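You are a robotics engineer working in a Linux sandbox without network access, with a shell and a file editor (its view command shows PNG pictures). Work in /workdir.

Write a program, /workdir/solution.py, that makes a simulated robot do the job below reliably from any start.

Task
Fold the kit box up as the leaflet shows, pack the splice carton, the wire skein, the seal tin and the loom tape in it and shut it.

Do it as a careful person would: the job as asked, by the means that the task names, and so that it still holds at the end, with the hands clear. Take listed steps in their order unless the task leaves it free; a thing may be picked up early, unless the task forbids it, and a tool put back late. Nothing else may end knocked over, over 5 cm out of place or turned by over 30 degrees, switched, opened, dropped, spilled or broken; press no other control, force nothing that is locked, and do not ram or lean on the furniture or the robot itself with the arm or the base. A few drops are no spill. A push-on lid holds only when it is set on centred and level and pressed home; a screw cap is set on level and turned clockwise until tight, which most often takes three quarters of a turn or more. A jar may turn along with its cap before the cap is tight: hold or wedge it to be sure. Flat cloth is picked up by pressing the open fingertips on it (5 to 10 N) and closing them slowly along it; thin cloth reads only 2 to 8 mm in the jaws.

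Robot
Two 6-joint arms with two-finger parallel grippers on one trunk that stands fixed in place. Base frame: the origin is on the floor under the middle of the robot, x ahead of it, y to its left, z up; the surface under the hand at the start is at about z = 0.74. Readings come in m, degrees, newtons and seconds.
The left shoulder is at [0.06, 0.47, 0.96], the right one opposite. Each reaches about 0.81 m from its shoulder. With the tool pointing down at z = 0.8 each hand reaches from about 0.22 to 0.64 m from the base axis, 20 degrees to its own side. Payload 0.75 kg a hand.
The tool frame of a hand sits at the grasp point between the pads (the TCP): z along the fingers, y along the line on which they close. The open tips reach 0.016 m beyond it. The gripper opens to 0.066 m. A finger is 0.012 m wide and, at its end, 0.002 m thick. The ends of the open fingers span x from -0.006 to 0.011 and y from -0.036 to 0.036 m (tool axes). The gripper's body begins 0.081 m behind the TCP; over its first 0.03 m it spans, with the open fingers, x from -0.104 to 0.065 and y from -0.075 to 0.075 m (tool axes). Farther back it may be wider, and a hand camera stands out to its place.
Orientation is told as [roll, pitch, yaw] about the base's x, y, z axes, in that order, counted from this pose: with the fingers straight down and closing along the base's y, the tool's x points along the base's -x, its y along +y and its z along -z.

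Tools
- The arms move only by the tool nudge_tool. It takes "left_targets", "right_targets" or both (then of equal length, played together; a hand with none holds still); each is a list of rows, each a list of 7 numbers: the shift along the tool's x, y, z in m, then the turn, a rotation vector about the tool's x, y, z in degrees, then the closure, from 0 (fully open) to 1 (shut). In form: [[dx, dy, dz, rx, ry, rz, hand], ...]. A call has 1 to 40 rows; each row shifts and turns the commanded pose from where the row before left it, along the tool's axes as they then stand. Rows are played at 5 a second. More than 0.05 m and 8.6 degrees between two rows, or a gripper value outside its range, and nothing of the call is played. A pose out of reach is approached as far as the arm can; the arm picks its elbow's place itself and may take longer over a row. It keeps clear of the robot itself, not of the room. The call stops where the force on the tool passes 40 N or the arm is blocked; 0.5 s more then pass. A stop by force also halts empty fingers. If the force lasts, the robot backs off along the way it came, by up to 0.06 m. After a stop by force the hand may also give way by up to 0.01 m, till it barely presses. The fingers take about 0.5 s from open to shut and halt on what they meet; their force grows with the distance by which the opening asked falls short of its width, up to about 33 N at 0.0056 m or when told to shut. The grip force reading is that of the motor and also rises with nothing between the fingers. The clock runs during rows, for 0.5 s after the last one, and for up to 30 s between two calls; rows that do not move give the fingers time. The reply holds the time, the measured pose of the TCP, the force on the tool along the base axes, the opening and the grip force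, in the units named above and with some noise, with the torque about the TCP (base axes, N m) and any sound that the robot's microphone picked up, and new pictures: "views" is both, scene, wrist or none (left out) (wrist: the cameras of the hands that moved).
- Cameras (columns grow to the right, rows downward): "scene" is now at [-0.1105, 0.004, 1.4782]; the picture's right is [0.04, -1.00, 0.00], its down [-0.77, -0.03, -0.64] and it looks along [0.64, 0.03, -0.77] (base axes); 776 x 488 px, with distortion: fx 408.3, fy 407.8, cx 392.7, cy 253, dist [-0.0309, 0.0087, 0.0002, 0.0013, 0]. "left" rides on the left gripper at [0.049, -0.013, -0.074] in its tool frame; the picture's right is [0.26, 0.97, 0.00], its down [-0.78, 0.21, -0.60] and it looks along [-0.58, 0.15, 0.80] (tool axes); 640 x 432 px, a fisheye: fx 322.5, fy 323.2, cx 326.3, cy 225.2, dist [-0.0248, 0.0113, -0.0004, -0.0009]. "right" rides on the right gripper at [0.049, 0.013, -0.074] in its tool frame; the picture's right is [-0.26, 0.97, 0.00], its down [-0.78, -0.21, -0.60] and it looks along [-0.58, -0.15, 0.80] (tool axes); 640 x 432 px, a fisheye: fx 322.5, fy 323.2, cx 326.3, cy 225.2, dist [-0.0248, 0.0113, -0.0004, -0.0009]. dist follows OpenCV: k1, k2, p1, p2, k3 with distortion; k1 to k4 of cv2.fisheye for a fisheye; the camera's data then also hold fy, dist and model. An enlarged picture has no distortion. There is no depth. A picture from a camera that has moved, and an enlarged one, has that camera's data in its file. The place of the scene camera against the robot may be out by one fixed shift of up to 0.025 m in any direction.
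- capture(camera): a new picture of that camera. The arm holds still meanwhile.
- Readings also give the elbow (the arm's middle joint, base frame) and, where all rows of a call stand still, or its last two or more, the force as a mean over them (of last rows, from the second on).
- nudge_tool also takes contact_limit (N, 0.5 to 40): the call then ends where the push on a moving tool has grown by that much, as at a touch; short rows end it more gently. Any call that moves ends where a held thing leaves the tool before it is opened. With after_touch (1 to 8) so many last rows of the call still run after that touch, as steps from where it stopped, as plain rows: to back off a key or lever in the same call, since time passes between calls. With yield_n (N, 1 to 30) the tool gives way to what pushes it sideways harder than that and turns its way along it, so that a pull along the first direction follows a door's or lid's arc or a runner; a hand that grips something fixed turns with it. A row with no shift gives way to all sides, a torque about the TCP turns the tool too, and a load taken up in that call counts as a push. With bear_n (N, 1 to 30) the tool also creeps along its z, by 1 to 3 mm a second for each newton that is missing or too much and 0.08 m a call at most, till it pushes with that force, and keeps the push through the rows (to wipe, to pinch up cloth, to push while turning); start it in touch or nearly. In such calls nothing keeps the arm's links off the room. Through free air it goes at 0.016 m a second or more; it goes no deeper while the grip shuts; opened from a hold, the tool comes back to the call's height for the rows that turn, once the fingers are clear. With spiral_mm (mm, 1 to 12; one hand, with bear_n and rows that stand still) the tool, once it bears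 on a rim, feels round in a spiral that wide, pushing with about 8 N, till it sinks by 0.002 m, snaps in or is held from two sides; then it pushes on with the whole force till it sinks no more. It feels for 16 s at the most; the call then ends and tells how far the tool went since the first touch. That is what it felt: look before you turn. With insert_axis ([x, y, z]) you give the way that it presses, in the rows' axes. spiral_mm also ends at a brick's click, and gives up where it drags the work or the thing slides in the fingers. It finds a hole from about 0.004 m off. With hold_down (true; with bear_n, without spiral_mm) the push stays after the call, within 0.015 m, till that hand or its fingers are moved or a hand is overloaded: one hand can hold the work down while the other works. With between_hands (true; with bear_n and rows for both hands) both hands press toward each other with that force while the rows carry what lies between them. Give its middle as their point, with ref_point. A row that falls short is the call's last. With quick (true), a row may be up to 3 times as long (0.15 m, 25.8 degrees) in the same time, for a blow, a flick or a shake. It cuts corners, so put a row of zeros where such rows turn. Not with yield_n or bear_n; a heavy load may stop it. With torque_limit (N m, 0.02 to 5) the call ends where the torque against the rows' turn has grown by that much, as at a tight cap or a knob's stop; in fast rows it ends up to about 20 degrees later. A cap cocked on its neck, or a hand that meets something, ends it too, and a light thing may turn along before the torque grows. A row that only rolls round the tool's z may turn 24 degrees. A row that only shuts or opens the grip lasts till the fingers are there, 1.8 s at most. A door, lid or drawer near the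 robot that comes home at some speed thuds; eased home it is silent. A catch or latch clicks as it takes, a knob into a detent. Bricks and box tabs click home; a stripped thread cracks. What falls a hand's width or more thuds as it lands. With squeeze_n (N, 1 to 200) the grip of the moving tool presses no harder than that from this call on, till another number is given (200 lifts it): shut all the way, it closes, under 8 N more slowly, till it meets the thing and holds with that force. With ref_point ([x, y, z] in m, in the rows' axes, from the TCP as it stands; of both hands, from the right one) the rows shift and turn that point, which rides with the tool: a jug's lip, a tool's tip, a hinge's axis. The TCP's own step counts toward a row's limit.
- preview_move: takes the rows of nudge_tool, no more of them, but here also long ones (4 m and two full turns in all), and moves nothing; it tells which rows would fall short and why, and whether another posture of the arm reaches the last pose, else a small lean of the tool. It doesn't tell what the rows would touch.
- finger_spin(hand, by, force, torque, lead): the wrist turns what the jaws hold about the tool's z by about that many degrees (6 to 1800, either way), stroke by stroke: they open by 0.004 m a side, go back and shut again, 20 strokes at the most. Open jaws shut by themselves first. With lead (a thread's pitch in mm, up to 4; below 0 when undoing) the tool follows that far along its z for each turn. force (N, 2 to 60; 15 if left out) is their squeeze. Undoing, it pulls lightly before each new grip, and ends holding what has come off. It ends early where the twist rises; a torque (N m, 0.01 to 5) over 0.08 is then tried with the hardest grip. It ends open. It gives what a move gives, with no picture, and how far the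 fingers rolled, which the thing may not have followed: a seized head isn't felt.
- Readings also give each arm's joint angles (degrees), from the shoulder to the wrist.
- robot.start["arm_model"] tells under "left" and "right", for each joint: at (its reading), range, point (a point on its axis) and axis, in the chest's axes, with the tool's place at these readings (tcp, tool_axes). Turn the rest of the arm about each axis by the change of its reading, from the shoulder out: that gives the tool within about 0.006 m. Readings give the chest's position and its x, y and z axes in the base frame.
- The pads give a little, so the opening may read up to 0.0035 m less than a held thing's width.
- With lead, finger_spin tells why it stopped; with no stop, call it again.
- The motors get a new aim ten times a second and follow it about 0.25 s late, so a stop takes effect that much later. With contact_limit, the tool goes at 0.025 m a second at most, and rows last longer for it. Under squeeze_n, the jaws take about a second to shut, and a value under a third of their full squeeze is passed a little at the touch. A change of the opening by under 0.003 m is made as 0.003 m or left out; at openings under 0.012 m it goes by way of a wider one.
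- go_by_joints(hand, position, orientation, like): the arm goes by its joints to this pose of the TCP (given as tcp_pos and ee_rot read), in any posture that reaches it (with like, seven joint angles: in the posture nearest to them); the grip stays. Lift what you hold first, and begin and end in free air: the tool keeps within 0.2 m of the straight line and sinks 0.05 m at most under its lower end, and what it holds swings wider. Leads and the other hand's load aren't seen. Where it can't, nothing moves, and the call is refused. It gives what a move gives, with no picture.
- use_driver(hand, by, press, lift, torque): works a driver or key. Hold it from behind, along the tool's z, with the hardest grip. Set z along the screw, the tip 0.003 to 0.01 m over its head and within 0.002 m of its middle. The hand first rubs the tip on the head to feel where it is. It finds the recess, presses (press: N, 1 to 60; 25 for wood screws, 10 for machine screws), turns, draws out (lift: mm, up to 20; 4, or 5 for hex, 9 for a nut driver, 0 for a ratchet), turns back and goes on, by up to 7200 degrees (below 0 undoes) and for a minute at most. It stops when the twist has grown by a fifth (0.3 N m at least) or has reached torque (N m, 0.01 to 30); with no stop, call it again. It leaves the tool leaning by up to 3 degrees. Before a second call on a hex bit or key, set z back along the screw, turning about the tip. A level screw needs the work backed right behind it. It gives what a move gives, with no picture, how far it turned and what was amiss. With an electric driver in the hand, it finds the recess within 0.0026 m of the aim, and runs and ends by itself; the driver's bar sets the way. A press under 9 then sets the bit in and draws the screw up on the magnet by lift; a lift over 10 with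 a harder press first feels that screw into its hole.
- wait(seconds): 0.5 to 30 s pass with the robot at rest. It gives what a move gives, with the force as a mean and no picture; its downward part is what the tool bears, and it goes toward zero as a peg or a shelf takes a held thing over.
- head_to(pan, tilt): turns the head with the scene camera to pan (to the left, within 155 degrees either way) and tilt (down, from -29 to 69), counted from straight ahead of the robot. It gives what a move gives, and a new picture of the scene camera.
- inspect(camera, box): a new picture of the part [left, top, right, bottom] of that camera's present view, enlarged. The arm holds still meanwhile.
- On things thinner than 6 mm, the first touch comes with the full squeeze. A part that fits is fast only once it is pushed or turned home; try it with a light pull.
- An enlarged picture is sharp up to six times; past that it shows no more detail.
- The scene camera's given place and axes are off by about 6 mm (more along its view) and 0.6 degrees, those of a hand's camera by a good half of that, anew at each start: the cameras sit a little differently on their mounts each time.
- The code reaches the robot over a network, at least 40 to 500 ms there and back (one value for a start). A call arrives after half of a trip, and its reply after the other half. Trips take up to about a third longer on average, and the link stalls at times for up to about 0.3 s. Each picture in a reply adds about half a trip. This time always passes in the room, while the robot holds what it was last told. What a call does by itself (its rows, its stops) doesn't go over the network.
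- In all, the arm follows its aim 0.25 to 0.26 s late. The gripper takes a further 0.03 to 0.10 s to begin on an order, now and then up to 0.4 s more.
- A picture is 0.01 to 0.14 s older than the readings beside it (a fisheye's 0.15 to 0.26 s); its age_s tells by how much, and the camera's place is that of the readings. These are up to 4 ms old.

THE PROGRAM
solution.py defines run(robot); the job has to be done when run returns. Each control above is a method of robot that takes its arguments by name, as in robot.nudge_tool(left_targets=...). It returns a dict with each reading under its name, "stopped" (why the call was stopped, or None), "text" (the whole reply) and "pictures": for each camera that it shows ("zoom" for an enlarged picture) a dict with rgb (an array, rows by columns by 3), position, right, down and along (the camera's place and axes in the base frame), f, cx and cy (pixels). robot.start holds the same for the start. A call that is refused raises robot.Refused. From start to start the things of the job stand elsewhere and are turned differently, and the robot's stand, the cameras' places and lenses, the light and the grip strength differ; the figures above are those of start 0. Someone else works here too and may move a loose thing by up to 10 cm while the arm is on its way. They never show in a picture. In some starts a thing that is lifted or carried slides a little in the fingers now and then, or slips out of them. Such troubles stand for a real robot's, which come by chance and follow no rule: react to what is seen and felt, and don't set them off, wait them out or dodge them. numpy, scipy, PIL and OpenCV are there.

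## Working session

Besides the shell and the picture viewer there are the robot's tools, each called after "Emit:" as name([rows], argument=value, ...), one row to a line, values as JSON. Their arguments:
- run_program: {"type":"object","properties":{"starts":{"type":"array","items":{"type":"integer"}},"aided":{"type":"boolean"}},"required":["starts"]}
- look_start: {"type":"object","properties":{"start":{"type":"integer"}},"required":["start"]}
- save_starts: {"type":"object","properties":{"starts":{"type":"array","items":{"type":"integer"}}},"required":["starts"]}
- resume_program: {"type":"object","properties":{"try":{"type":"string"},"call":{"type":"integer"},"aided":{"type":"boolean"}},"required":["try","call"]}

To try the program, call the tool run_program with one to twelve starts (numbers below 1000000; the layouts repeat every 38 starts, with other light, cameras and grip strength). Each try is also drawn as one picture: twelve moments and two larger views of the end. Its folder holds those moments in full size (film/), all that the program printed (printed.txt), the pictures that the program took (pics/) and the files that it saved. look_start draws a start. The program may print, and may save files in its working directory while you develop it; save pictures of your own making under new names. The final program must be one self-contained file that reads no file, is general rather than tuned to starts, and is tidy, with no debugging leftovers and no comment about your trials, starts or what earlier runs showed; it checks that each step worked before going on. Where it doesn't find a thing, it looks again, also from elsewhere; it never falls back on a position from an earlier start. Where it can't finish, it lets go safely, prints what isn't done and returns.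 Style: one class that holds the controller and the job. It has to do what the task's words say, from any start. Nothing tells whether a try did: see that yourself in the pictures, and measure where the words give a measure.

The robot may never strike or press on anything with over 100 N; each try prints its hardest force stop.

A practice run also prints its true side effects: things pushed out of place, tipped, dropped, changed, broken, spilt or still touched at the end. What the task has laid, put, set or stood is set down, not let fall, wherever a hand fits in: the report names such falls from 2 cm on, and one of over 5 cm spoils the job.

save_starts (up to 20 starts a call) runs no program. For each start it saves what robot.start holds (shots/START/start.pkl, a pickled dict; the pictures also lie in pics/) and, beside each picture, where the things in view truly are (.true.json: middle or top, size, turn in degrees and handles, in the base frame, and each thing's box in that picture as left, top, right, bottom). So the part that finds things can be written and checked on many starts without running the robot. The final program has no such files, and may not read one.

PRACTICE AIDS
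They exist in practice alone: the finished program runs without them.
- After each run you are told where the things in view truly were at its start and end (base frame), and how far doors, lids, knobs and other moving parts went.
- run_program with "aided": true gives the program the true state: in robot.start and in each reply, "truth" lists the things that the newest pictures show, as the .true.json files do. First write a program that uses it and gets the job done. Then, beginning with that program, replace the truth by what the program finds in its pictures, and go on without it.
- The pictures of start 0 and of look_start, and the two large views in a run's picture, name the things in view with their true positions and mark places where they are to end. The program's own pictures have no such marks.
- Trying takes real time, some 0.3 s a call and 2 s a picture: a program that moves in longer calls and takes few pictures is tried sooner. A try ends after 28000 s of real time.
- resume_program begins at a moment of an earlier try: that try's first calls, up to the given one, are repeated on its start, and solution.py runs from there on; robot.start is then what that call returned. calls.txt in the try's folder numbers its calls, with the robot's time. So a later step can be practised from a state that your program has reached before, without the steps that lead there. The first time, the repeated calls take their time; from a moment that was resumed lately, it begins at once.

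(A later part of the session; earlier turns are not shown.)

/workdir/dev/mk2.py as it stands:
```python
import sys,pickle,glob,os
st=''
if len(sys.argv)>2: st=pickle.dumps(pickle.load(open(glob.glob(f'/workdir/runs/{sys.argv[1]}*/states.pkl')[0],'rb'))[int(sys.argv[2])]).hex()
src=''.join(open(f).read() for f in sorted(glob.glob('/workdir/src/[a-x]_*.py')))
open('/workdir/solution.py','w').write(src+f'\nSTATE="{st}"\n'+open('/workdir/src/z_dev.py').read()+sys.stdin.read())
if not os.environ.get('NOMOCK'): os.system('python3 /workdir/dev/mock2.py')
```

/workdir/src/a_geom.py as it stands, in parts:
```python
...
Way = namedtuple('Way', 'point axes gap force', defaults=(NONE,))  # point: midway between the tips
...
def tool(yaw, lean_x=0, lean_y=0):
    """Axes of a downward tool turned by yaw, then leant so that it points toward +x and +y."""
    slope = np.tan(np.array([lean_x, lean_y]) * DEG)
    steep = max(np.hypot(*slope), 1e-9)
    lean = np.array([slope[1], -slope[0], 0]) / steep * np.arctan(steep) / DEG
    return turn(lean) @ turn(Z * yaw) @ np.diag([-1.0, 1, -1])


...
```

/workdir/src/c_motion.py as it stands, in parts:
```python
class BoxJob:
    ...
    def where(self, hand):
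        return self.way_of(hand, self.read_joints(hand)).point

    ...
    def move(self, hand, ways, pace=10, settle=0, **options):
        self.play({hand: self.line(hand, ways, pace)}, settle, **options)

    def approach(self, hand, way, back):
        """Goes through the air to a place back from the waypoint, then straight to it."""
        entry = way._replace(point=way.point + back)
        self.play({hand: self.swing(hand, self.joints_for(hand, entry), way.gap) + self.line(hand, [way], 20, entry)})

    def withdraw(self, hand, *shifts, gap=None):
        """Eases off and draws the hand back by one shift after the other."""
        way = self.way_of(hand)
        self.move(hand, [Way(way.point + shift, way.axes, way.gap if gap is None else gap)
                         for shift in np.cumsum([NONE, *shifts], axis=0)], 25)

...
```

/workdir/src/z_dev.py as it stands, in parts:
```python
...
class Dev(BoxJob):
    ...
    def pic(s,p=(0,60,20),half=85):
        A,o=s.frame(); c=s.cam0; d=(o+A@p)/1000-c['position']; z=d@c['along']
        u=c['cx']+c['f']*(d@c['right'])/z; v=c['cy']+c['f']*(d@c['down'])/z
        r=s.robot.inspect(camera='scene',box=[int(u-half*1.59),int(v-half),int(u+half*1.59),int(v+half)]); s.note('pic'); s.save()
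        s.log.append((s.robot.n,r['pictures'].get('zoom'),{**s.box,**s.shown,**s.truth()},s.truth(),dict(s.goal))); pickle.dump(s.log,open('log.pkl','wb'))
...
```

Emit:
resume_program(try="runs/056_start23", call=86, aided=true)

```text
start 23: the program ran to its end; ended at 305 s after 22 calls; force stops 0; side effects: rk box is still touched; picture: runs/060_start23/film.png
truly, at the start (base frame, m): kit box middle [0.432, -0.057, 0.741], turned -1.0 degrees; splice carton middle [0.453, -0.357, 0.75], turned 33.0 degrees; kit box inside top [0.432, -0.056, 0.743], turned -1.0 degrees; wire skein middle [0.481, 0.477, 0.749], turned 26.0 degrees; seal tin middle [0.55, -0.429, 0.749], turned 114.0 degrees; loom tape middle [0.636, -0.446, 0.749], turned 163.0 degrees; kit box left back ear middle [0.319, 0.066, 0.741], turned to 0.0 degrees (shut 90.0, open 0.0); kit box back wall middle [0.435, 0.063, 0.741], turned to -0.0 degrees (shut 90.0, open 0.0); kit box left side middle [0.316, -0.054, 0.741], turned to 0.0 degrees (shut 90.0, open 0.0); kit box inner wall middle [0.427, -0.232, 0.741], turned to 0.0 degrees (shut 90.0, open 0.0); kit box left lid wing middle [0.332, 0.185, 0.741], turned to 0.0 degrees (shut 90.0, open 0.0); kit box wall top middle [0.428, -0.206, 0.741], turned to -0.0 degrees (shut 90.0, open 0.0); kit box lid middle [0.438, 0.179, 0.741], turned to 0.0 degrees (shut 90.0, open 0.0); kit box left front ear middle [0.313, -0.177, 0.741], turned to -0.0 degrees (shut 90.0, open 0.0); kit box front wall middle [0.429, -0.178, 0.741], turned to -0.0 degrees (shut 90.0, open 0.0); kit box right back ear middle [0.55, 0.06, 0.741], turned to 0.0 degrees (shut 90.0, open 0.0)
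truly, at the end (base frame, m): kit box middle [0.432, -0.054, 0.741], turned -3.0 degrees; splice carton middle [0.453, -0.357, 0.75], turned 33.0 degrees; kit box inside top [0.432, -0.052, 0.743], turned -3.0 degrees; wire skein middle [0.481, 0.477, 0.749], turned 26.0 degrees; seal tin middle [0.55, -0.429, 0.749], turned 114.0 degrees; loom tape middle [0.636, -0.446, 0.749], turned 163.0 degrees; kit box back wall middle [0.438, 0.067, 0.741], turned to 0.0 degrees (shut 90.0, open 0.0); kit box left back ear middle [0.369, 0.049, 0.768], turned to 75.8 degrees (shut 90.0, open 0.0); kit box right back ear middle [0.508, 0.046, 0.77], turned to 68.5 degrees (shut 90.0, open 0.0); kit box left front ear middle [0.361, -0.153, 0.769], turned to 71.4 degrees (shut 90.0, open 0.0); kit box left side middle [0.338, -0.05, 0.766], turned to 83.3 degrees (shut 90.0, open 0.0); kit box right side middle [0.528, -0.058, 0.765], turned to 79.4 degrees (shut 90.0, open 0.0); kit box front wall middle [0.427, -0.175, 0.742], turned to 0.1 degrees (shut 90.0, open 0.0); kit box wall top middle [0.426, -0.202, 0.742], turned to -0.0 degrees (shut 90.0, open 0.0); kit box inner wall middle [0.424, -0.229, 0.742], turned to 0.0 degrees (shut 90.0, open 0.0); kit box lid middle [0.443, 0.182, 0.741], turned to -0.0 degrees (shut 90.0, open 0.0)
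truly, parts that move: kit box left back ear turns from 90 (shut) to 0 (open) degrees: 0 at the start, 0 to 75.9 on the way, 75.8 at the end; kit box back wall turns from 90 (shut) to 0 (open) degrees: -0 at the start, -0 to -0 on the way, 0 at the end; kit box left side turns from 90 (shut) to 0 (open) degrees: 0 at the start, 0 to 85.1 on the way, 83.3 at the end; kit box inner wall turns from 90 (shut) to 0 (open) degrees: 0 at the start, 0 to 0 on the way, 0 at the end; kit box left lid wing turns from 90 (shut) to 0 (open) degrees: 0 at the start, 0 to 0 on the way, 0 at the end; kit box wall top turns from 90 (shut) to 0 (open) degrees: -0 at the start, -0 to -0 on the way, -0 at the end; kit box lid turns from 90 (shut) to 0 (open) degrees: 0 at the start, 0 to 0 on the way, -0 at the end; kit box left front ear turns from 90 (shut) to 0 (open) degrees: -0 at the start, -0 to 120.7 on the way, 71.4 at the end
89 held 2.5 | nfE=120 nS=85
91 rest | nfE=69
94 held 6 | nfE=118
96 rest | nfE=69 nS=83
99 held 15 | nfE=119
101 rest | nfE=70
104 held 30 | nfE=121 nS=85
106 rest | nfE=71 nS=83
108 later |
```

```bash
cd /workdir; python3 dev/mk2.py 051 126 <<'E'
def run(robot):
    j=Dev(robot,23); F,B=j.front,j.rear
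    p=j.where(F)
    j.move(F,[Way(p,tool(0),0)],settle=4,squeeze_n=9); print(j.reading[F+'_finger_force'])
    try:
        for f in (6,12,18,24):
            j.move(F,[Way(p,tool(0),0,-f*Z-3*Y)],settle=1)
    except RuntimeError: pass
    p=j.where(F); j.move(F,[Way(p,tool(0),0)],settle=2)
    for l in (-10,-20): j.move(F,[Way(p,tool(0,8,l),0,-8*Z-3*Y)],settle=1)
    j.move(F,[Way(p,tool(0,8,0),0,-3*Z)],settle=1)
    j.withdraw(B,80*Z)
    w=Way(np.array([-62,-91,54.]),tool(0,15,-42),0)
    j.approach(B,w._replace(point=w.point+8*Z),20*Z+40*Y)
    for f in (6,12,18,22): j.move(B,[w._replace(force=-f*Z)],settle=1)
    j.pic((0,-80,30),40)
E
```

```text
mock ok
```

```bash
cd /workdir; ls; ls src dev; wc -l src/*; cat src/a_geom.py
```

```text
__pycache__
dev
pics
runs
shots
solution.py
src
start0
dev:
cal0.py
cal1.py
cal2.py
geom0.py
kin.py
last.sh
layouts.py
lib0.py
lib1.py
lib2.py
m.png
m2.png
mk.py
mk2.py
mock.py
mock2.py
mont.py
rect.py
s_sides.py
stiff.py
t.py
true_pose.json
vis0.py

src:
a_geom.py
c_motion.py
e_fold.py
z_dev.py
  171 src/a_geom.py
  133 src/c_motion.py
  155 src/e_fold.py
   71 src/z_dev.py
  530 total
"""Folds the kit box, packs the four things and shuts it.

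Lengths are in mm, angles in degrees and forces in N. The box frame has its origin under the middle
of the box's floor, x away from the robot and y toward the lid. Where the lid lies to the robot's
right, that frame is mirrored and the hands swap their parts.
"""
from collections import namedtuple

import cv2
import numpy as np
from scipy.ndimage import map_coordinates
from scipy.optimize import least_squares
from scipy.spatial.transform import Rotation

DEG = np.pi / 180
X, Y, Z = np.eye(3)
NONE = np.zeros(3)
HANDS = ('left', 'right')
TABLE_Z = 740.0


def unit(v):
    return np.asarray(v, float) / np.linalg.norm(v)


def turn(vector):
    """Rotation matrix of a rotation vector."""
    return cv2.Rodrigues(np.asarray(vector, float) * DEG)[0]


def turn_vector(matrix):
    return Rotation.from_matrix(matrix).as_rotvec() / DEG


def sin(angle):
    return np.sin(angle * DEG)


def cos(angle):
    return np.cos(angle * DEG)


def bearing(v):
    return np.arctan2(v[1], v[0]) / DEG


def sweep(start, end, step):
    """Values from just after start to end, at most step apart."""
    return np.linspace(start, end, int(abs(end - start) / step) + 2)[1:]


# ---------------------------------------------------------------------------------------- arms

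Arm = namedtuple('Arm', 'shoulder upper fore hand')
Way = namedtuple('Way', 'point axes gap force', defaults=(NONE,))  # point: midway between the tips

OPEN = 66.0
TIP = np.array([2.0, 0.0, 16.0])                            # end of the fingers, from the TCP
TOOL = np.array([[0, 0, 1], [0, 1, 0], [-1, 0, 0]], float)  # tool axes in the last link
STIFFNESS = np.array([46, 240, 150, 60, 200, 30]) * 1000 * DEG  # N mm per degree
JOINT_LOW = np.array([-170, -175, 12, -170, -100, -170])
JOINT_HIGH = np.array([170, -11, 162, 170, 122, 170])


def forward(arm, joints):
    """Fingertip, tool axes and the fingertip's Jacobian (mm per radian)."""
    frame, point, pivots, axes = np.eye(3), arm.shoulder, [], []
    for axis, angle, length in zip((Z, Y, Y, X, Y, X), joints, (0, arm.upper, arm.fore, 0, 0, arm.hand)):
        pivots.append(point)
        axes.append(frame @ axis)
        frame = frame @ turn(axis * angle)
        point = point + length * frame[:, 0]
    tip = point + frame @ TOOL @ TIP
    return tip, frame @ TOOL, np.cross(axes, tip - np.array(pivots)).T


def to_wrist(arm, tip, axes):
    return tip - axes @ (TIP + arm.hand * Z) - arm.shoulder


def inverse(arm, tip, axes):
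    """Joint angles, elbow up, that put the fingertip there or as near as the arm reaches."""
    wrist = to_wrist(arm, tip, axes)
    a, b, far = arm.upper, arm.fore, np.linalg.norm(wrist)
    rise = np.arcsin(wrist[2] / far) + np.arccos(min(1, (a * a + far * far - b * b) / (2 * a * far)))
    bend = np.arccos(min(1, (far * far - a * a - b * b) / (2 * a * b)))
    rest = (turn(Z * bearing(wrist)) @ turn(Y * (bend - rise) / DEG)).T @ axes @ TOOL.T
    return np.array([bearing(wrist) * DEG, -rise, bend, np.arctan2(rest[1, 0], -rest[2, 0]),
                     np.arccos(np.clip(rest[0, 0], -1, 1)), np.arctan2(rest[0, 1], rest[0, 2])]) / DEG


def lag(arm, joints, sense):
    """How far each joint trails its aim, by friction and sag; sense is the way it last went, from -1 to 1."""
    reach = arm.upper * cos(joints[1]) + arm.fore * cos(joints[1] + joints[2])
    return sense * (0.12, reach / 600, 0.35, 0.22, 0.28, 0.14) + (0, (290 - reach) / 420, 0, 0, 0, 0)


def tool(yaw, lean_x=0, lean_y=0):
    """Axes of a downward tool turned by yaw, then leant so that it points toward +x and +y."""
    slope = np.tan(np.array([lean_x, lean_y]) * DEG)
    steep = max(np.hypot(*slope), 1e-9)
    lean = np.array([slope[1], -slope[0], 0]) / steep * np.arctan(steep) / DEG
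    return turn(lean) @ turn(Z * yaw) @ np.diag([-1.0, 1, -1])


def by_finger(point, axes, side, force=NONE, gap=OPEN):
    """The waypoint that puts one fingertip, the one toward side, at point."""
    return Way(point - np.sign(axes[:, 1] @ side) * axes[:, 1] * gap / 2, axes, gap, force)


# ----------------------------------------------------------------------------------------- box

Panel = namedtuple('Panel', 'parent hinge out depth outline')
CARD = 2.8


def blank():
    """The panels of the flat blank, each with the middle of its crease and the way out from it."""
    panels = {}

    def add(name, parent, hinge, out, outline):
        hinge, outline = np.r_[hinge, 0.0], np.c_[np.array(outline), np.zeros(len(outline))]
        if cv2.contourArea(outline[:, :2].astype('f4'), True) < 0:
            outline = outline[::-1]
        panels[name] = Panel(parent, hinge, out, ((outline - hinge) @ out).max(), outline)

    def across(name, parent, y0, y1, half0, half1):
        add(name, parent, (0, y0), np.sign(y1) * Y, [(half0, y0), (half1, y1), (-half1, y1), (-half0, y0)])

    across('floor', None, -96.5, 96.6, 91.5, 91.5)
    across('front wall', 'floor', -96.5, -144.5, 93, 93)
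    across('wall top', 'front wall', -144.5, -151.3, 88.8, 88.8)
    across('inner wall', 'wall top', -151.3, -196.6, 88.8, 85.8)
    across('back wall', 'floor', 96.6, 144.6, 91.5, 91.5)
    across('lid', 'back wall', 144.6, 327.5, 87.3, 87.3)
    across('flap', 'lid', 327.5, 366.7, 82, 70.5)
    for side, s in (('near', -1), ('far', 1)):
        for name, parent, hinge, out, outline in (
                ('side', 'floor', (91.5, 0), s * X, [(91.5, -93.2), (139.6, -93.2), (139.6, 93.2), (91.5, 93.2)]),
                ('front ear', side + ' side', (116.4, -93.2), -Y,
                 [(95, -93.2), (137.8, -93.2), (137.8, -132.8), (128, -152.5), (95, -152.5)]),
                ('back ear', side + ' side', (116.4, 93.2), Y,
                 [(95, 93.2), (137.8, 93.2), (137.8, 129), (128, 148), (95, 148)]),
                ('wing', 'lid', (87.3, 235.2), s * X,
                 [(87.3, 150.7), (95.5, 152), (104, 157.3), (112, 166), (120.3, 179), (126.8, 193.7),
                  (126.8, 305), (87.3, 319.7)])):
            add(f'{side} {name}', parent, np.array(hinge) * (s, 1), out, np.array(outline) * (s, 1))
    return panels


PANELS = blank()
CREASES = [name for name in PANELS if name != 'floor']
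SIDES = ['far side', 'near side']
EARS = ['far front ear', 'near front ear', 'far back ear', 'near back ear']
WINGS = ['far wing', 'near wing']


def panel_frame(box, name):
    """Rotation and shift from the flat blank to the box frame; box holds the angle of each crease."""
    panel = PANELS[name]
    if panel.parent is None:
        return np.eye(3), Z * CARD / 2
    rotation, shift = panel_frame(box, panel.parent)
    fold = turn(np.array([panel.out[1], -panel.out[0], 0]) * box[name])
    return rotation @ fold, shift + rotation @ (panel.hinge - fold @ panel.hinge)


def on_panel(box, name, point):
    """Where a point of the flat blank lies on the folded box."""
    rotation, shift = panel_frame(box, name)
    return rotation @ point + shift
```

```bash
cd /workdir; cat src/c_motion.py src/e_fold.py src/z_dev.py; cat dev/mk2.py; sed -n '/^def run/,$p' solution.py
```

```text
class BoxJob:
    """The controller and the job. A step that goes amiss raises RuntimeError."""

    def __init__(self, robot):
        self.robot, self.reading = robot, robot.start
        self.arm = {}
        for hand in HANDS:
            model = robot.start['arm_model'][hand]
            points = 1000 * np.array([model['point'][1], model['point'][3], model['point'][5], model['tcp']])
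            self.arm[hand] = Arm(points[0] + 1000 * np.array(robot.start['chest position']),
                                 *np.linalg.norm(np.diff(points, axis=0), axis=1))
        self.offset = {hand: np.zeros(6) for hand in HANDS}  # true joint angles less read ones
        self.goal, self.sent, self.sense, self.push, self.force, self.gap = {}, {}, {}, {}, {}, {}
        for hand in HANDS:
            self.take_over(hand)
            self.gap[hand] = OPEN
        self.box = dict.fromkeys(['x', 'y', 'yaw', *CREASES], 0.0)
        self.mirror = np.eye(3)
        self.front, self.rear = 'right', 'left'  # the hands at the front wall's end and at the lid's

    # ------------------------------------------------------------------------------ controller

    def read_joints(self, hand):
        axes = Rotation.from_euler('xyz', self.reading[hand + '_ee_rot'], degrees=True).as_matrix() @ tool(0)
        return inverse(self.arm[hand], 1000 * np.array(self.reading[hand + '_tcp_pos']) + axes @ TIP, axes)

    def take_over(self, hand):
        """Carries on from where the arm stands."""
        self.goal[hand] = self.sent[hand] = self.read_joints(hand)
        self.sense[hand], self.push[hand], self.force[hand] = np.zeros(6), np.zeros(6), NONE

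    def frame(self, box=None):
        """Axes and origin of the box frame in the base frame."""
        box = box or self.box
        return turn(Z * box['yaw']) @ self.mirror, np.array([box['x'], box['y'], TABLE_Z])

    def joints_for(self, hand, way):
        axes, origin = self.frame()
        return inverse(self.arm[hand], origin + axes @ way.point, axes @ way.axes @ self.mirror) - self.offset[hand]

    def way_of(self, hand, joints=None):
        """The hand's aim, or its pose at these joint readings, as a waypoint in the box frame."""
        axes, origin = self.frame()
        tip, held, _ = forward(self.arm[hand], (self.goal[hand] if joints is None else joints) + self.offset[hand])
        return Way(axes.T @ (tip - origin), axes.T @ held @ self.mirror, self.gap[hand], axes.T @ self.force[hand])

    def where(self, hand):
        return self.way_of(hand, self.read_joints(hand)).point

    def line(self, hand, ways, pace=10, start=None):
        """Rows of joints, opening and force that lead straight through the waypoints, pace mm a row."""
        last, rows = start or self.way_of(hand), []
        for way in ways:
            swing = turn_vector(way.axes @ last.axes.T)
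            count = int(max(np.linalg.norm(way.point - last.point) / pace, np.linalg.norm(swing) / 6,
                            np.linalg.norm(way.force - last.force) / 5)) + 1
            for t in np.arange(1, count + 1) / count:
                between = Way(last.point + t * (way.point - last.point), turn(t * swing) @ last.axes, way.gap)
                force = self.frame()[0] @ (last.force + t * (way.force - last.force))
                rows.append((self.joints_for(hand, between), way.gap, force))
            last = way
        return rows

    def swing(self, hand, joints, gap, start=None):
        """Rows that lead through free air by the joints, the fingertips keeping to a straight line."""
        arm, start = self.arm[hand], self.goal[hand] if start is None else start
        first, last = forward(arm, start)[0], forward(arm, joints)[0]
        path, cost, before = [], [], forward(arm, start)
        for t in np.linspace(0, 1, 25):
            between = start + t * (joints - start)
            for _ in range(3):
                tip, axes, jacobian = forward(arm, between)
                lever, miss = jacobian[:, :3], first + t * (last - first) - tip
                between[:3] += np.linalg.solve(lever.T @ lever + 900 * np.eye(3), lever.T @ miss) / DEG
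            path.append(between)
            cost.append(max(np.linalg.norm(tip - before[0]) / 36, np.linalg.norm(turn_vector(axes @ before[1].T)) / 7,
                            abs(joints - start).max() / 25 / 12, 1e-6))
            before = tip, axes
        cost = np.cumsum(cost)
        return [(np.array([np.interp(c, cost, angles) for angles in np.transpose(path)]), gap, NONE)
                for c in sweep(0, cost[-1], 1)]

    def row(self, hand, joints, gap, force):
        """One row for the robot. The aim leads by the joints' friction and by what the force bends them."""
        if (joints < JOINT_LOW).any() or (joints > JOINT_HIGH).any():
            raise RuntimeError(f'the {hand} arm does not reach')
        arm = self.arm[hand]
        push = forward(arm, joints)[2].T @ force / STIFFNESS
        moved = joints + push - self.goal[hand] - self.push[hand]
        sense = np.clip(self.sense[hand] + 15 * moved, -1, 1)
        aim = joints + push + lag(arm, joints, sense)
        (tip, axes, _), (new_tip, new_axes, _) = forward(arm, self.sent[hand]), forward(arm, aim)
        self.goal[hand], self.sent[hand], self.sense[hand] = joints, aim, sense
        self.push[hand], self.force[hand], self.gap[hand] = push, force, gap
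        shift = axes.T @ (new_tip - new_axes @ TIP - tip + axes @ TIP)
        return [float(v) for v in (*shift / 1000, *turn_vector(axes.T @ new_axes), 1 - gap / OPEN)]

    def play(self, paths, settle=0, **options):
        """Plays each hand's rows, and then as many still ones as settle says."""
        count = max(map(len, paths.values())) + settle
        for first in range(0, count, 40):
            targets = {hand + '_targets': [self.row(hand, *rows[min(i, len(rows) - 1)])
                                           for i in range(first, min(count, first + 40))]
                       for hand, rows in paths.items()}
            self.reading = self.robot.nudge_tool(**targets, **options)
            if self.reading['stopped'] or 'now the measured' in self.reading['text']:
                for hand in HANDS:
                    self.take_over(hand)
                raise RuntimeError(f'a move was cut short ({self.reading["stopped"]})')

    def move(self, hand, ways, pace=10, settle=0, **options):
        self.play({hand: self.line(hand, ways, pace)}, settle, **options)

    def approach(self, hand, way, back):
        """Goes through the air to a place back from the waypoint, then straight to it."""
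        entry = way._replace(point=way.point + back)
        self.play({hand: self.swing(hand, self.joints_for(hand, entry), way.gap) + self.line(hand, [way], 20, entry)})

    def withdraw(self, hand, *shifts, gap=None):
        """Eases off and draws the hand back by one shift after the other."""
        way = self.way_of(hand)
        self.move(hand, [Way(way.point + shift, way.axes, way.gap if gap is None else gap)
                         for shift in np.cumsum([NONE, *shifts], axis=0)], 25)

    def park(self, *hands):
        """Takes the hands out of the camera's view of the table."""
        self.play({hand: self.swing(hand, np.array([-8 if hand == 'left' else 8, -78, 90, 0, 75, 0.0]), self.gap[hand])
                   for hand in hands})

    def wait(self, seconds):
        self.reading = self.robot.wait(seconds=seconds)

    # --------------------------------------------------------------------------------- folding

    def hold(self, hand, x, y, axes, force=11):
        """Presses a point of the blank flat on the table with the shut fingers."""
        name = 'lid' if y > PANELS['lid'].hinge[1] else 'floor'
        arc = [on_panel({key: angle * share for key, angle in self.box.items()}, name, np.array([x, y, CARD / 2]))
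               for share in np.linspace(1, 0, 6 if name == 'lid' else 1)]
        self.approach(hand, Way(arc[0] + 12 * Z, axes, 0), 90 * Z)
        self.move(hand, [Way(point, axes, 0) for point in arc] + [Way(arc[-1], axes, 0, -force * Z)])

    def touch_down(self, hand, way):
        """Feels for the table at the waypoint. Returns how far from it the fingers came to rest."""
        for height in (0, -3, -6, -9, -12):
            self.move(hand, [way._replace(point=way.point + height * Z)], 4)
            miss = self.where(hand) - way.point
            if miss[2] - height > 3.5:
                return miss
        raise RuntimeError('the fingers did not meet the table')

    def slide_to_end(self, hand, name, x, axes):
        """Slides a fingertip along the table up to the end of a panel. It goes on a circle round the shoulder:
        pushed away from the shoulder, it digs in or rides over. Returns that end, and how far off it was met."""
        panel, (frame, origin) = PANELS[name], self.frame()
        out, end = panel.out, panel.hinge * Y + panel.depth * panel.out + x * X
        slide = unit(frame.T @ np.cross(Z, origin + frame @ end - self.arm[hand].shoulder))
        slide *= -np.sign(slide @ out)
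        run_up = 9 * slide / (slide @ out)
        self.approach(hand, by_finger(end + run_up + 14 * Z, axes, out), 70 * Z)
        miss = self.touch_down(hand, by_finger(end + run_up, axes, out))
        self.move(hand, [by_finger(end + miss, axes, out, 4 * slide + up * Z) for up in sweep(-2.6, -1, 0.3)], 4)
        miss[:2] = (self.where(hand) - by_finger(end, axes, out).point)[:2]
        return end, miss

    def scoop(self, hand, crease, name, x, axes, rise, force, lift):
        """Rubs the end of a flat panel up with a fingertip until the crease takes a set."""
        out, (end, miss) = PANELS[name].out, self.slide_to_end(hand, name, x, axes)

        def way(arc, share=1.0):
            fold = arc / ((end - PANELS[crease].hinge) @ out) / DEG
            rotation, shift = panel_frame({**dict.fromkeys(CREASES, 0), crease: fold}, name)
            return by_finger(rotation @ (end - CARD / 2 * Z) + shift + miss, axes, out,
                             share * rotation @ (min(arc / 25, 1) * lift * Z - force * out))

        self.move(hand, [way(arc) for arc in (0, 0, 1, 2, 4, 6, 9, 12, 15, *sweep(15, rise, 5))], settle=2)
        self.trace(hand, name, end)
        self.move(hand, [way(rise * (1 + 2 * share) / 3, share) for share in sweep(1, 0, 0.2)])
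        self.withdraw(hand, 20 * out)

    def lever_side(self, hand, side, ear):
        """Slides a finger under the scooped ear, pinches it and levers the side off the table with it."""
        out, rest, angle = PANELS[side].out, self.box[side], 52
        spot, axes = PANELS[ear].hinge + 2 * out - 26 * Y, turn(X * 45) @ tool(0, -10 * out[0])

        def way(fold, gap, force=0):
            roll = turn(np.cross(out, Z) * fold)
            point = on_panel({**self.box, ear: 45, side: fold}, ear, spot)
            return Way(point, roll @ axes, gap, force * roll @ unit(2 * Z - out))

        self.approach(hand, by_finger(spot - 48 * Y + 7 * Z, axes, -Y, gap=40), 30 * Z - 10 * Y)
        self.move(hand, [by_finger(spot - 12 * Y + 7 * Z, axes, -Y, gap=40),
                         by_finger(way(rest, 0).point - 6 * Z, axes, -Y, gap=26), way(rest, 14)] + [way(rest, 0)] * 3)
        self.move(hand, [way(fold, 0, 3) for fold in sweep(rest, angle, 5)] + [way(angle, 0, 3)] * 10)
        self.move(hand, [way(fold, 0) for fold in sweep(angle, angle / 2, 5)] + [way(angle / 2, 30)] * 2)
        self.withdraw(hand, -60 * way(angle / 2, 0).axes[:, 2])

    def bend(self, hand, name, point, axes, bent, sprung, force=NONE):
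        """Pinches a panel that stands in the air, at a point and with axes given on the flat blank, takes the
        creases to the angles in bent, and lets go at those in sprung."""
        def way(box, gap, push=NONE):
            rotation, shift = panel_frame(box, name)
            return Way(rotation @ point + shift, rotation @ axes, gap, push)

        def between(start, end):
            count = sum(abs(end[key] - start[key]) for key in bent) / 8
            return [{**start, **{key: start[key] + t * (end[key] - start[key]) for key in bent}}
                    for t in sweep(0, 1, 1 / count)]

        first, most, last = self.box, {**self.box, **bent}, {**self.box, **sprung}
        self.approach(hand, way(first, 36), -55 * way(first, 36).axes[:, 2])
        self.move(hand, [way(first, 0)] * 4)
        self.move(hand, [way(box, 0, force) for box in between(first, most)], settle=15)
        self.move(hand, [way(box, 0) for box in between(most, last)] + [way(last, 36)] * 3)
        self.withdraw(hand, -70 * way(last, 36).axes[:, 2])

    def push_over(self, hand, name, along, stance, angle):
        """Pushes a half-raised panel on past upright with one finger and keeps it there while its crease yields.
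        stance lists the panel's angle and, for each, the tool's yaw and leans."""
        panel, rest = PANELS[name], self.box[name]
        foot, bite = panel.hinge + along + CARD / 2 * Z, 12
        folds, *leans = np.transpose(stance)

        def way(fold, force, back=0):
            axes = tool(*(np.interp(fold, folds, values) for values in leans))
            up = cos(fold) * panel.out + sin(fold) * Z
            ahead = cos(fold) * Z - sin(fold) * panel.out
            point = foot + panel.depth * up - bite * (Z if fold < 90 else up) - CARD / 2 * ahead
            if fold < 90:
                ahead = (cos(fold) * Z / 2 - panel.out) / (cos(fold) ** 2 / 2 + sin(fold))
            back += 6 * abs(axes[:, 0] @ panel.out)
            return by_finger(point + back * panel.out, axes, panel.out, force * ahead, 56)

        def resistance(fold):
            return min(5 * (fold - rest), 90 + fold / 2) / (panel.depth - bite * (fold > 90))

        self.approach(hand, way(rest, 0, 12), 80 * Z)
        for part in np.array_split(np.r_[rest, sweep(rest, angle, 8)], 5):
            self.move(hand, [way(fold, resistance(fold)) for fold in part])
        self.wait(6)
        self.move(hand, [way(fold, resistance(angle) * (fold - 90) / (angle - 90)) for fold in sweep(angle, 90, 12)])
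        self.withdraw(hand, 70 * Z)

    def push_ear(self, hand, name, axes, angle):
        """Sweeps an ear of a standing side inward with the shut fingers and keeps it there."""
        panel, rest = PANELS[name], self.box[name]
        spot = panel.hinge + 33 * panel.out + 10 * np.sign(panel.hinge[0]) * X

        def way(fold, force=0.0):
            rotation, shift = panel_frame({**self.box, name: fold}, name)
            return Way(rotation @ (spot - 10 * Z) + shift, axes, 0, force * rotation[:, 2])

        self.approach(hand, way(rest - 20), 80 * Z)
        self.move(hand, [way(fold, np.clip((fold - rest) / 20, 0, 1.5)) for fold in sweep(rest - 20, angle, 14)])
        self.wait(2.5)
        self.move(hand, [way(fold) for fold in sweep(angle, 45, 20)], 15)
        self.withdraw(hand, 80 * Z)

    def roll_front(self, hand):
        """One finger stands the front wall up and backs it, while the other rolls the inner wall over the
        ears. Then they squeeze the tabs home."""
        def backing(front, height=40):
            return on_panel({**self.box, 'front wall': front}, 'front wall', PANELS['front wall'].hinge - height * Y - 2 * Z)

        def raising(front, force):
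            return by_finger(backing(front, 46 - front / 15), tool(0, 0, 45), -Y, force * (sin(front) * Y + cos(front) * Z))

        def rolling(inner, force):
            box = {'front wall': 87, 'wall top': 90 + min(inner, 0), 'inner wall': max(inner, 0)}
            leading = on_panel(box, 'inner wall', PANELS['inner wall'].hinge - 31 * Y - 2 * Z)
            behind = backing(87, min(40, leading[2]))
            span = leading - behind
            return Way((leading + behind) / 2, tool(0, 0, bearing(span[1:])), np.linalg.norm(span),
                       Y - force * cos(inner) * Z)

        rest = max(self.box['front wall'], 15)
        self.approach(hand, raising(rest, 0)._replace(point=raising(rest, 0).point - 12 * Y), 50 * Z - 25 * Y)
        self.move(hand, [raising(rest, 0)] + [raising(front, 2.5) for front in sweep(rest, 50, 8)])
        self.move(hand, [raising(front, 3.2) for front in sweep(50, 85, 8)])
        self.move(hand, [rolling(inner, (inner + 45) / 9) for inner in sweep(-45, 0, 8)])
        self.move(hand, [rolling(inner, 7) for inner in sweep(0, 30, 8)])
        self.move(hand, [rolling(inner, 7) for inner in sweep(30, 60, 8)])
        self.move(hand, [rolling(inner, 7) for inner in sweep(60, 80, 8)])
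        for _ in range(2):
            self.move(hand, [rolling(85, 0)._replace(gap=0)], settle=3)
        self.withdraw(hand, NONE, NONE, 70 * Z, gap=OPEN)


import pickle, copy, json, sys
np.set_printoptions(precision=1,suppress=True,linewidth=200)
OFF={23:{'left':[0.89,0.41,-0.87,-2.11,2.26,-3.01],'right':[-0.48,-1.02,1.35,3.23,-2.77,-1.13]},18:{'left':[0.42,0.11,-0.52,-1.29,1.18,-2.12],'right':[-1.67,-0.57,0.66,5.01,-1.03,-0.41]}}
def short(n): return ''.join(w[0] for w in n.split()[:-1])+n.split()[-1][:1 if ' ' in n else 2].upper()+('i' if 'wing' in n else '')
class Counter:
    def __init__(s,robot,job,n): s.r=robot; s.job=job; s.n=n; s.start=robot.start; s.Refused=robot.Refused; s.last=robot.start
    def __getattr__(s,name):
        def f(**kw):
            s.n+=1; s.last=getattr(s.r,name)(**kw); return s.last
        return f
class Dev(BoxJob):
    verbose=True
    def __init__(s,robot,start=None):
        st=pickle.loads(bytes.fromhex(STATE)) if STATE else None
        robot=Counter(robot,s,st['n'] if st else 0)
        if st: s.__dict__.update(st); s.robot=robot; s.reading=robot.start
        else:
            super().__init__(robot); s.shown={}; s.cam0={k:v for k,v in robot.start['pictures']['scene'].items() if k!='rgb'}
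            if start is not None: s.offset={h:np.array(OFF[start][h]) for h in HANDS}
        s.states={}; s.log=[]
    def save(s):
        s.meas={h:s.read_joints(h) for h in HANDS}; s.n=s.robot.n; s.states[s.n]=copy.deepcopy({k:v for k,v in s.__dict__.items() if k not in('robot','reading','states','log','verbose','arm')}); s.states[s.n]['arm_']={h:tuple(a) for h,a in s.arm.items()}; pickle.dump(s.states,open('states.pkl','wb'))
    def __getattr__(s,k):
        if k=='arm': s.arm={h:Arm(*a) for h,a in s.__dict__['arm_'].items()}; return s.arm
        raise AttributeError(k)
    def truth(s):
        T=s.robot.last.get('truth') or []; b=[t for t in T if t['name']=='kit box']; m=s.mirror[1,1]; out={}; piv=[]
        for t in T:
            if 'now' in t and t['name'].startswith('kit box'):
                n=t['name'][8:].replace('left','near' if m>0 else 'far').replace('right','far' if m>0 else 'near').replace('lid ',''); out[n]=t['now']; piv.append((n,np.array(t['pivot'])*1000))
        if b:
            b=b[0]; K=['x','y','yaw']
            def res(v):
                box={**s.box,**out,**dict(zip(K,v))}; A,o=s.frame(box)
                return np.concatenate([o+A@on_panel(box,'floor',NONE)-np.array(b['centre'])*1000,[(v[2]-b['yaw']+90)%180-90]]+[o+A@on_panel(box,n,PANELS[n].hinge)-p for n,p in piv if PANELS[n].parent=='floor' or (PANELS[n].parent in out and n in('lid','flap','wall top') and 'back wall' in out)])
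            out.update(zip(K,map(float,least_squares(res,[b['centre'][0]*1000,b['centre'][1]*1000,(b['yaw']+90)%180-90]).x))); out['tilt']=b['tilt']
        return out
    def note(s,txt):
        t=s.truth(); ch={k:v for k,v in t.items() if abs(v-s.shown.get(k,0))>1.4}; s.shown.update(ch)
        print(s.robot.n,txt,'|',' '.join(f'{short(k)}={v:.0f}' for k,v in ch.items()))
    def cheat(s,**guess):
        s.box.update(guess)
        if not (s.robot.r.mock is True): s.box.update(s.truth())
        s.save()
    def play(s,paths,settle=0,**kw):
        if (s.robot.r.mock is True): s.robot.r.check(s,paths)
        try: super().play(paths,settle,**kw)
        finally:
            f=sys._getframe(1)
            while f.f_code.co_name in('move',): f=f.f_back
            txt=f.f_code.co_name[:6]
            for h in paths:
                p=s.way_of(h,s.read_joints(h)).point; I=lambda v:','.join('%d'%round(x) for x in v)
                txt+=f" {h[0]} {I(p)} e{I(p-s.way_of(h).point)} F{I(s.reading[h+'_wrist_force'])} g{s.reading[h+'_finger_gap']*1000:.1f}"
            extra=[l for l in s.reading['text'].split('\n') if not l.startswith(('left_','right_','time_s','chest','head','left joints','right joints'))]
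            if extra: txt+=' !!'+str(extra)[:300]
            if (s.verbose and f.f_code.co_name not in('approach','withdraw','park')) or extra: s.note(txt)
            s.save()
    def wait(s,t): super().wait(t); s.save()
    def pic(s,p=(0,60,20),half=85):
        A,o=s.frame(); c=s.cam0; d=(o+A@p)/1000-c['position']; z=d@c['along']
        u=c['cx']+c['f']*(d@c['right'])/z; v=c['cy']+c['f']*(d@c['down'])/z
        r=s.robot.inspect(camera='scene',box=[int(u-half*1.59),int(v-half),int(u+half*1.59),int(v+half)]); s.note('pic'); s.save()
        s.log.append((s.robot.n,r['pictures'].get('zoom'),{**s.box,**s.shown,**s.truth()},s.truth(),dict(s.goal))); pickle.dump(s.log,open('log.pkl','wb'))
    def trace(s,h,name,pt,side=None):
        t=s.truth(); b={**s.box,**s.shown,**t}; w=s.way_of(h,s.read_joints(h)); side=PANELS[name].out if side is None else side
        tip=w.point+np.sign(w.axes[:,1]@side)*s.reading[h+'_finger_gap']*500*w.axes[:,1]
        A,o=s.frame(); A2,o2=s.frame(b); tip=A2.T@(o+A@tip-o2); R,sh=panel_frame(b,name); o=[x for x in HANDS if x!=h][0]
        print('   %.1f'%b[name],'tip in panel',R.T@(tip-sh)-pt,'other F',s.reading[o+'_wrist_force'])
import sys,pickle,glob,os
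st=''
if len(sys.argv)>2: st=pickle.dumps(pickle.load(open(glob.glob(f'/workdir/runs/{sys.argv[1]}*/states.pkl')[0],'rb'))[int(sys.argv[2])]).hex()
src=''.join(open(f).read() for f in sorted(glob.glob('/workdir/src/[a-x]_*.py')))
open('/workdir/solution.py','w').write(src+f'\nSTATE="{st}"\n'+open('/workdir/src/z_dev.py').read()+sys.stdin.read())
if not os.environ.get('NOMOCK'): os.system('python3 /workdir/dev/mock2.py')
def run(robot):
    j=Dev(robot,23); F,B=j.front,j.rear
    p=j.where(F)
    j.move(F,[Way(p,tool(0),0)],settle=4,squeeze_n=9); print(j.reading[F+'_finger_force'])
    try:
        for f in (6,12,18,24):
            j.move(F,[Way(p,tool(0),0,-f*Z-3*Y)],settle=1)
    except RuntimeError: pass
    p=j.where(F); j.move(F,[Way(p,tool(0),0)],settle=2)
    for l in (-10,-20): j.move(F,[Way(p,tool(0,8,l),0,-8*Z-3*Y)],settle=1)
    j.move(F,[Way(p,tool(0,8,0),0,-3*Z)],settle=1)
    j.withdraw(B,80*Z)
    w=Way(np.array([-62,-91,54.]),tool(0,15,-42),0)
    j.approach(B,w._replace(point=w.point+8*Z),20*Z+40*Y)
    for f in (6,12,18,22): j.move(B,[w._replace(force=-f*Z)],settle=1)
    j.pic((0,-80,30),40)
```

Emit:
resume_program(try="runs/051_start23", call=126, aided=true)

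```text
start 23: the program crashed; ended at 314 s after 9 calls; force stops 0; side effects: rk box is still touched; rk box front is still touched; rk box inner is still touched; picture: runs/061_start23/film.png
truly, at the start (base frame, m): kit box middle [0.432, -0.057, 0.741], turned -1.0 degrees; splice carton middle [0.453, -0.357, 0.75], turned 33.0 degrees; kit box inside top [0.432, -0.056, 0.743], turned -1.0 degrees; wire skein middle [0.481, 0.477, 0.749], turned 26.0 degrees; seal tin middle [0.55, -0.429, 0.749], turned 114.0 degrees; loom tape middle [0.636, -0.446, 0.749], turned 163.0 degrees; kit box left back ear middle [0.319, 0.066, 0.741], turned to 0.0 degrees (shut 90.0, open 0.0); kit box back wall middle [0.435, 0.063, 0.741], turned to -0.0 degrees (shut 90.0, open 0.0); kit box left side middle [0.316, -0.054, 0.741], turned to 0.0 degrees (shut 90.0, open 0.0); kit box inner wall middle [0.427, -0.232, 0.741], turned to 0.0 degrees (shut 90.0, open 0.0); kit box left lid wing middle [0.332, 0.185, 0.741], turned to 0.0 degrees (shut 90.0, open 0.0); kit box wall top middle [0.428, -0.206, 0.741], turned to -0.0 degrees (shut 90.0, open 0.0); kit box lid middle [0.438, 0.179, 0.741], turned to 0.0 degrees (shut 90.0, open 0.0); kit box left front ear middle [0.313, -0.177, 0.741], turned to -0.0 degrees (shut 90.0, open 0.0); kit box front wall middle [0.429, -0.178, 0.741], turned to -0.0 degrees (shut 90.0, open 0.0); kit box right back ear middle [0.55, 0.06, 0.741], turned to 0.0 degrees (shut 90.0, open 0.0)
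truly, at the end (base frame, m): kit box middle [0.427, -0.055, 0.741], turned -3.0 degrees; splice carton middle [0.453, -0.357, 0.75], turned 33.0 degrees; kit box inside top [0.427, -0.053, 0.743], turned -3.0 degrees; wire skein middle [0.481, 0.477, 0.749], turned 26.0 degrees; seal tin middle [0.55, -0.429, 0.749], turned 114.0 degrees; kit box front wall middle [0.422, -0.151, 0.766], turned to 90.5 degrees (shut 90.0, open 0.0); kit box inner wall middle [0.422, -0.145, 0.769], turned to 118.8 degrees (shut 90.0, open 0.0); kit box wall top middle [0.422, -0.148, 0.791], turned to 60.7 degrees (shut 90.0, open 0.0); kit box back wall middle [0.434, 0.066, 0.742], turned to 0.0 degrees (shut 90.0, open 0.0); kit box left back ear middle [0.367, 0.045, 0.766], turned to 82.7 degrees (shut 90.0, open 0.0); kit box right back ear middle [0.499, 0.041, 0.766], turned to 75.6 degrees (shut 90.0, open 0.0); kit box left side middle [0.335, -0.05, 0.766], turned to 88.0 degrees (shut 90.0, open 0.0); kit box right side middle [0.519, -0.06, 0.766], turned to 88.0 degrees (shut 90.0, open 0.0); kit box lid middle [0.441, 0.181, 0.742], turned to -0.0 degrees (shut 90.0, open 0.0); kit box left lid wing middle [0.335, 0.19, 0.742], turned to 0.0 degrees (shut 90.0, open 0.0); kit box right lid wing middle [0.547, 0.178, 0.742], turned to 0.0 degrees (shut 90.0, open 0.0)
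truly, parts that move: kit box left back ear turns from 90 (shut) to 0 (open) degrees: 0 at the start, 0 to 82.7 on the way, 82.7 at the end; kit box back wall turns from 90 (shut) to 0 (open) degrees: -0 at the start, -0 to 0.4 on the way, 0 at the end; kit box left side turns from 90 (shut) to 0 (open) degrees: 0 at the start, 0 to 88 on the way, 88 at the end; kit box inner wall turns from 90 (shut) to 0 (open) degrees: 0 at the start, 0 to 123.4 on the way, 118.8 at the end; kit box left lid wing turns from 90 (shut) to 0 (open) degrees: 0 at the start, 0 to 0 on the way, 0 at the end; kit box wall top turns from 90 (shut) to 0 (open) degrees: -0 at the start, -0 to 61.2 on the way, 60.7 at the end; kit box lid turns from 90 (shut) to 0 (open) degrees: 0 at the start, 0 to 0 on the way, -0 at the end; kit box left front ear turns from 90 (shut) to 0 (open) degrees: -0 at the start, -0 to -0 on the way, -0 at the end
127 run r 0,-92,33 e1,0,1 F-1,0,-6 g8.8 | iW=121
10.5
128 run r 0,-93,31 e0,0,0 F2,7,10 g8.5 | wT=59
129 run r 0,-93,30 e0,0,-2 F4,10,14 g8.8 | 
130 run r -4,-94,21 e-3,-1,-11 F6,12,12 g8.8 | iW=119 wT=61 Y=-54
131 run r -6,-95,15 e-6,-2,-17 F6,14,13 g9.2 | 
132 run r -6,-94,14 e0,0,-1 F0,-1,-4 g8.6 | 
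133 run r -5,-96,14 e1,-1,-1 F-1,4,11 g11.2 | 
134 run r -4,-99,13 e2,-4,-2 F-1,2,12 g18.4 | 
135 run r -7,-95,10 e0,0,0 F0,0,1 g8.6 !!['stopped in row 4 (right hand): the held thing left the tool; the commanded pose is now the measured one'] | 
Traceback (most recent call last):
  File "solution.py", line 543, in run
    j.move(F,[Way(p,tool(0,8,0),0,-3*Z)],settle=1)
    ~~~~~~^^^^^^^^^^^^^^^^^^^^^^^^^^^^^^^^^^^^^^^^
  File "solution.py", line 285, in move
    self.play({hand: self.line(hand, ways, pace)}, settle, **options)
    ~~~~~~~~~^^^^^^^^^^^^^^^^^^^^^^^^^^^^^^^^^^^^^^^^^^^^^^^^^^^^^^^^
  File "solution.py", line 510, in play
    try: super().play(paths,settle,**kw)
         ~~~~~~~~~~~~^^^^^^^^^^^^^^^^^^^
  File "solution.py", line 282, in play
    raise RuntimeError(f'a move was cut short ({self.reading["stopped"]})')
RuntimeError: a move was cut short (stopped in row 4 (right hand): the held thing left the tool; the commanded pose is now the measured one)
```

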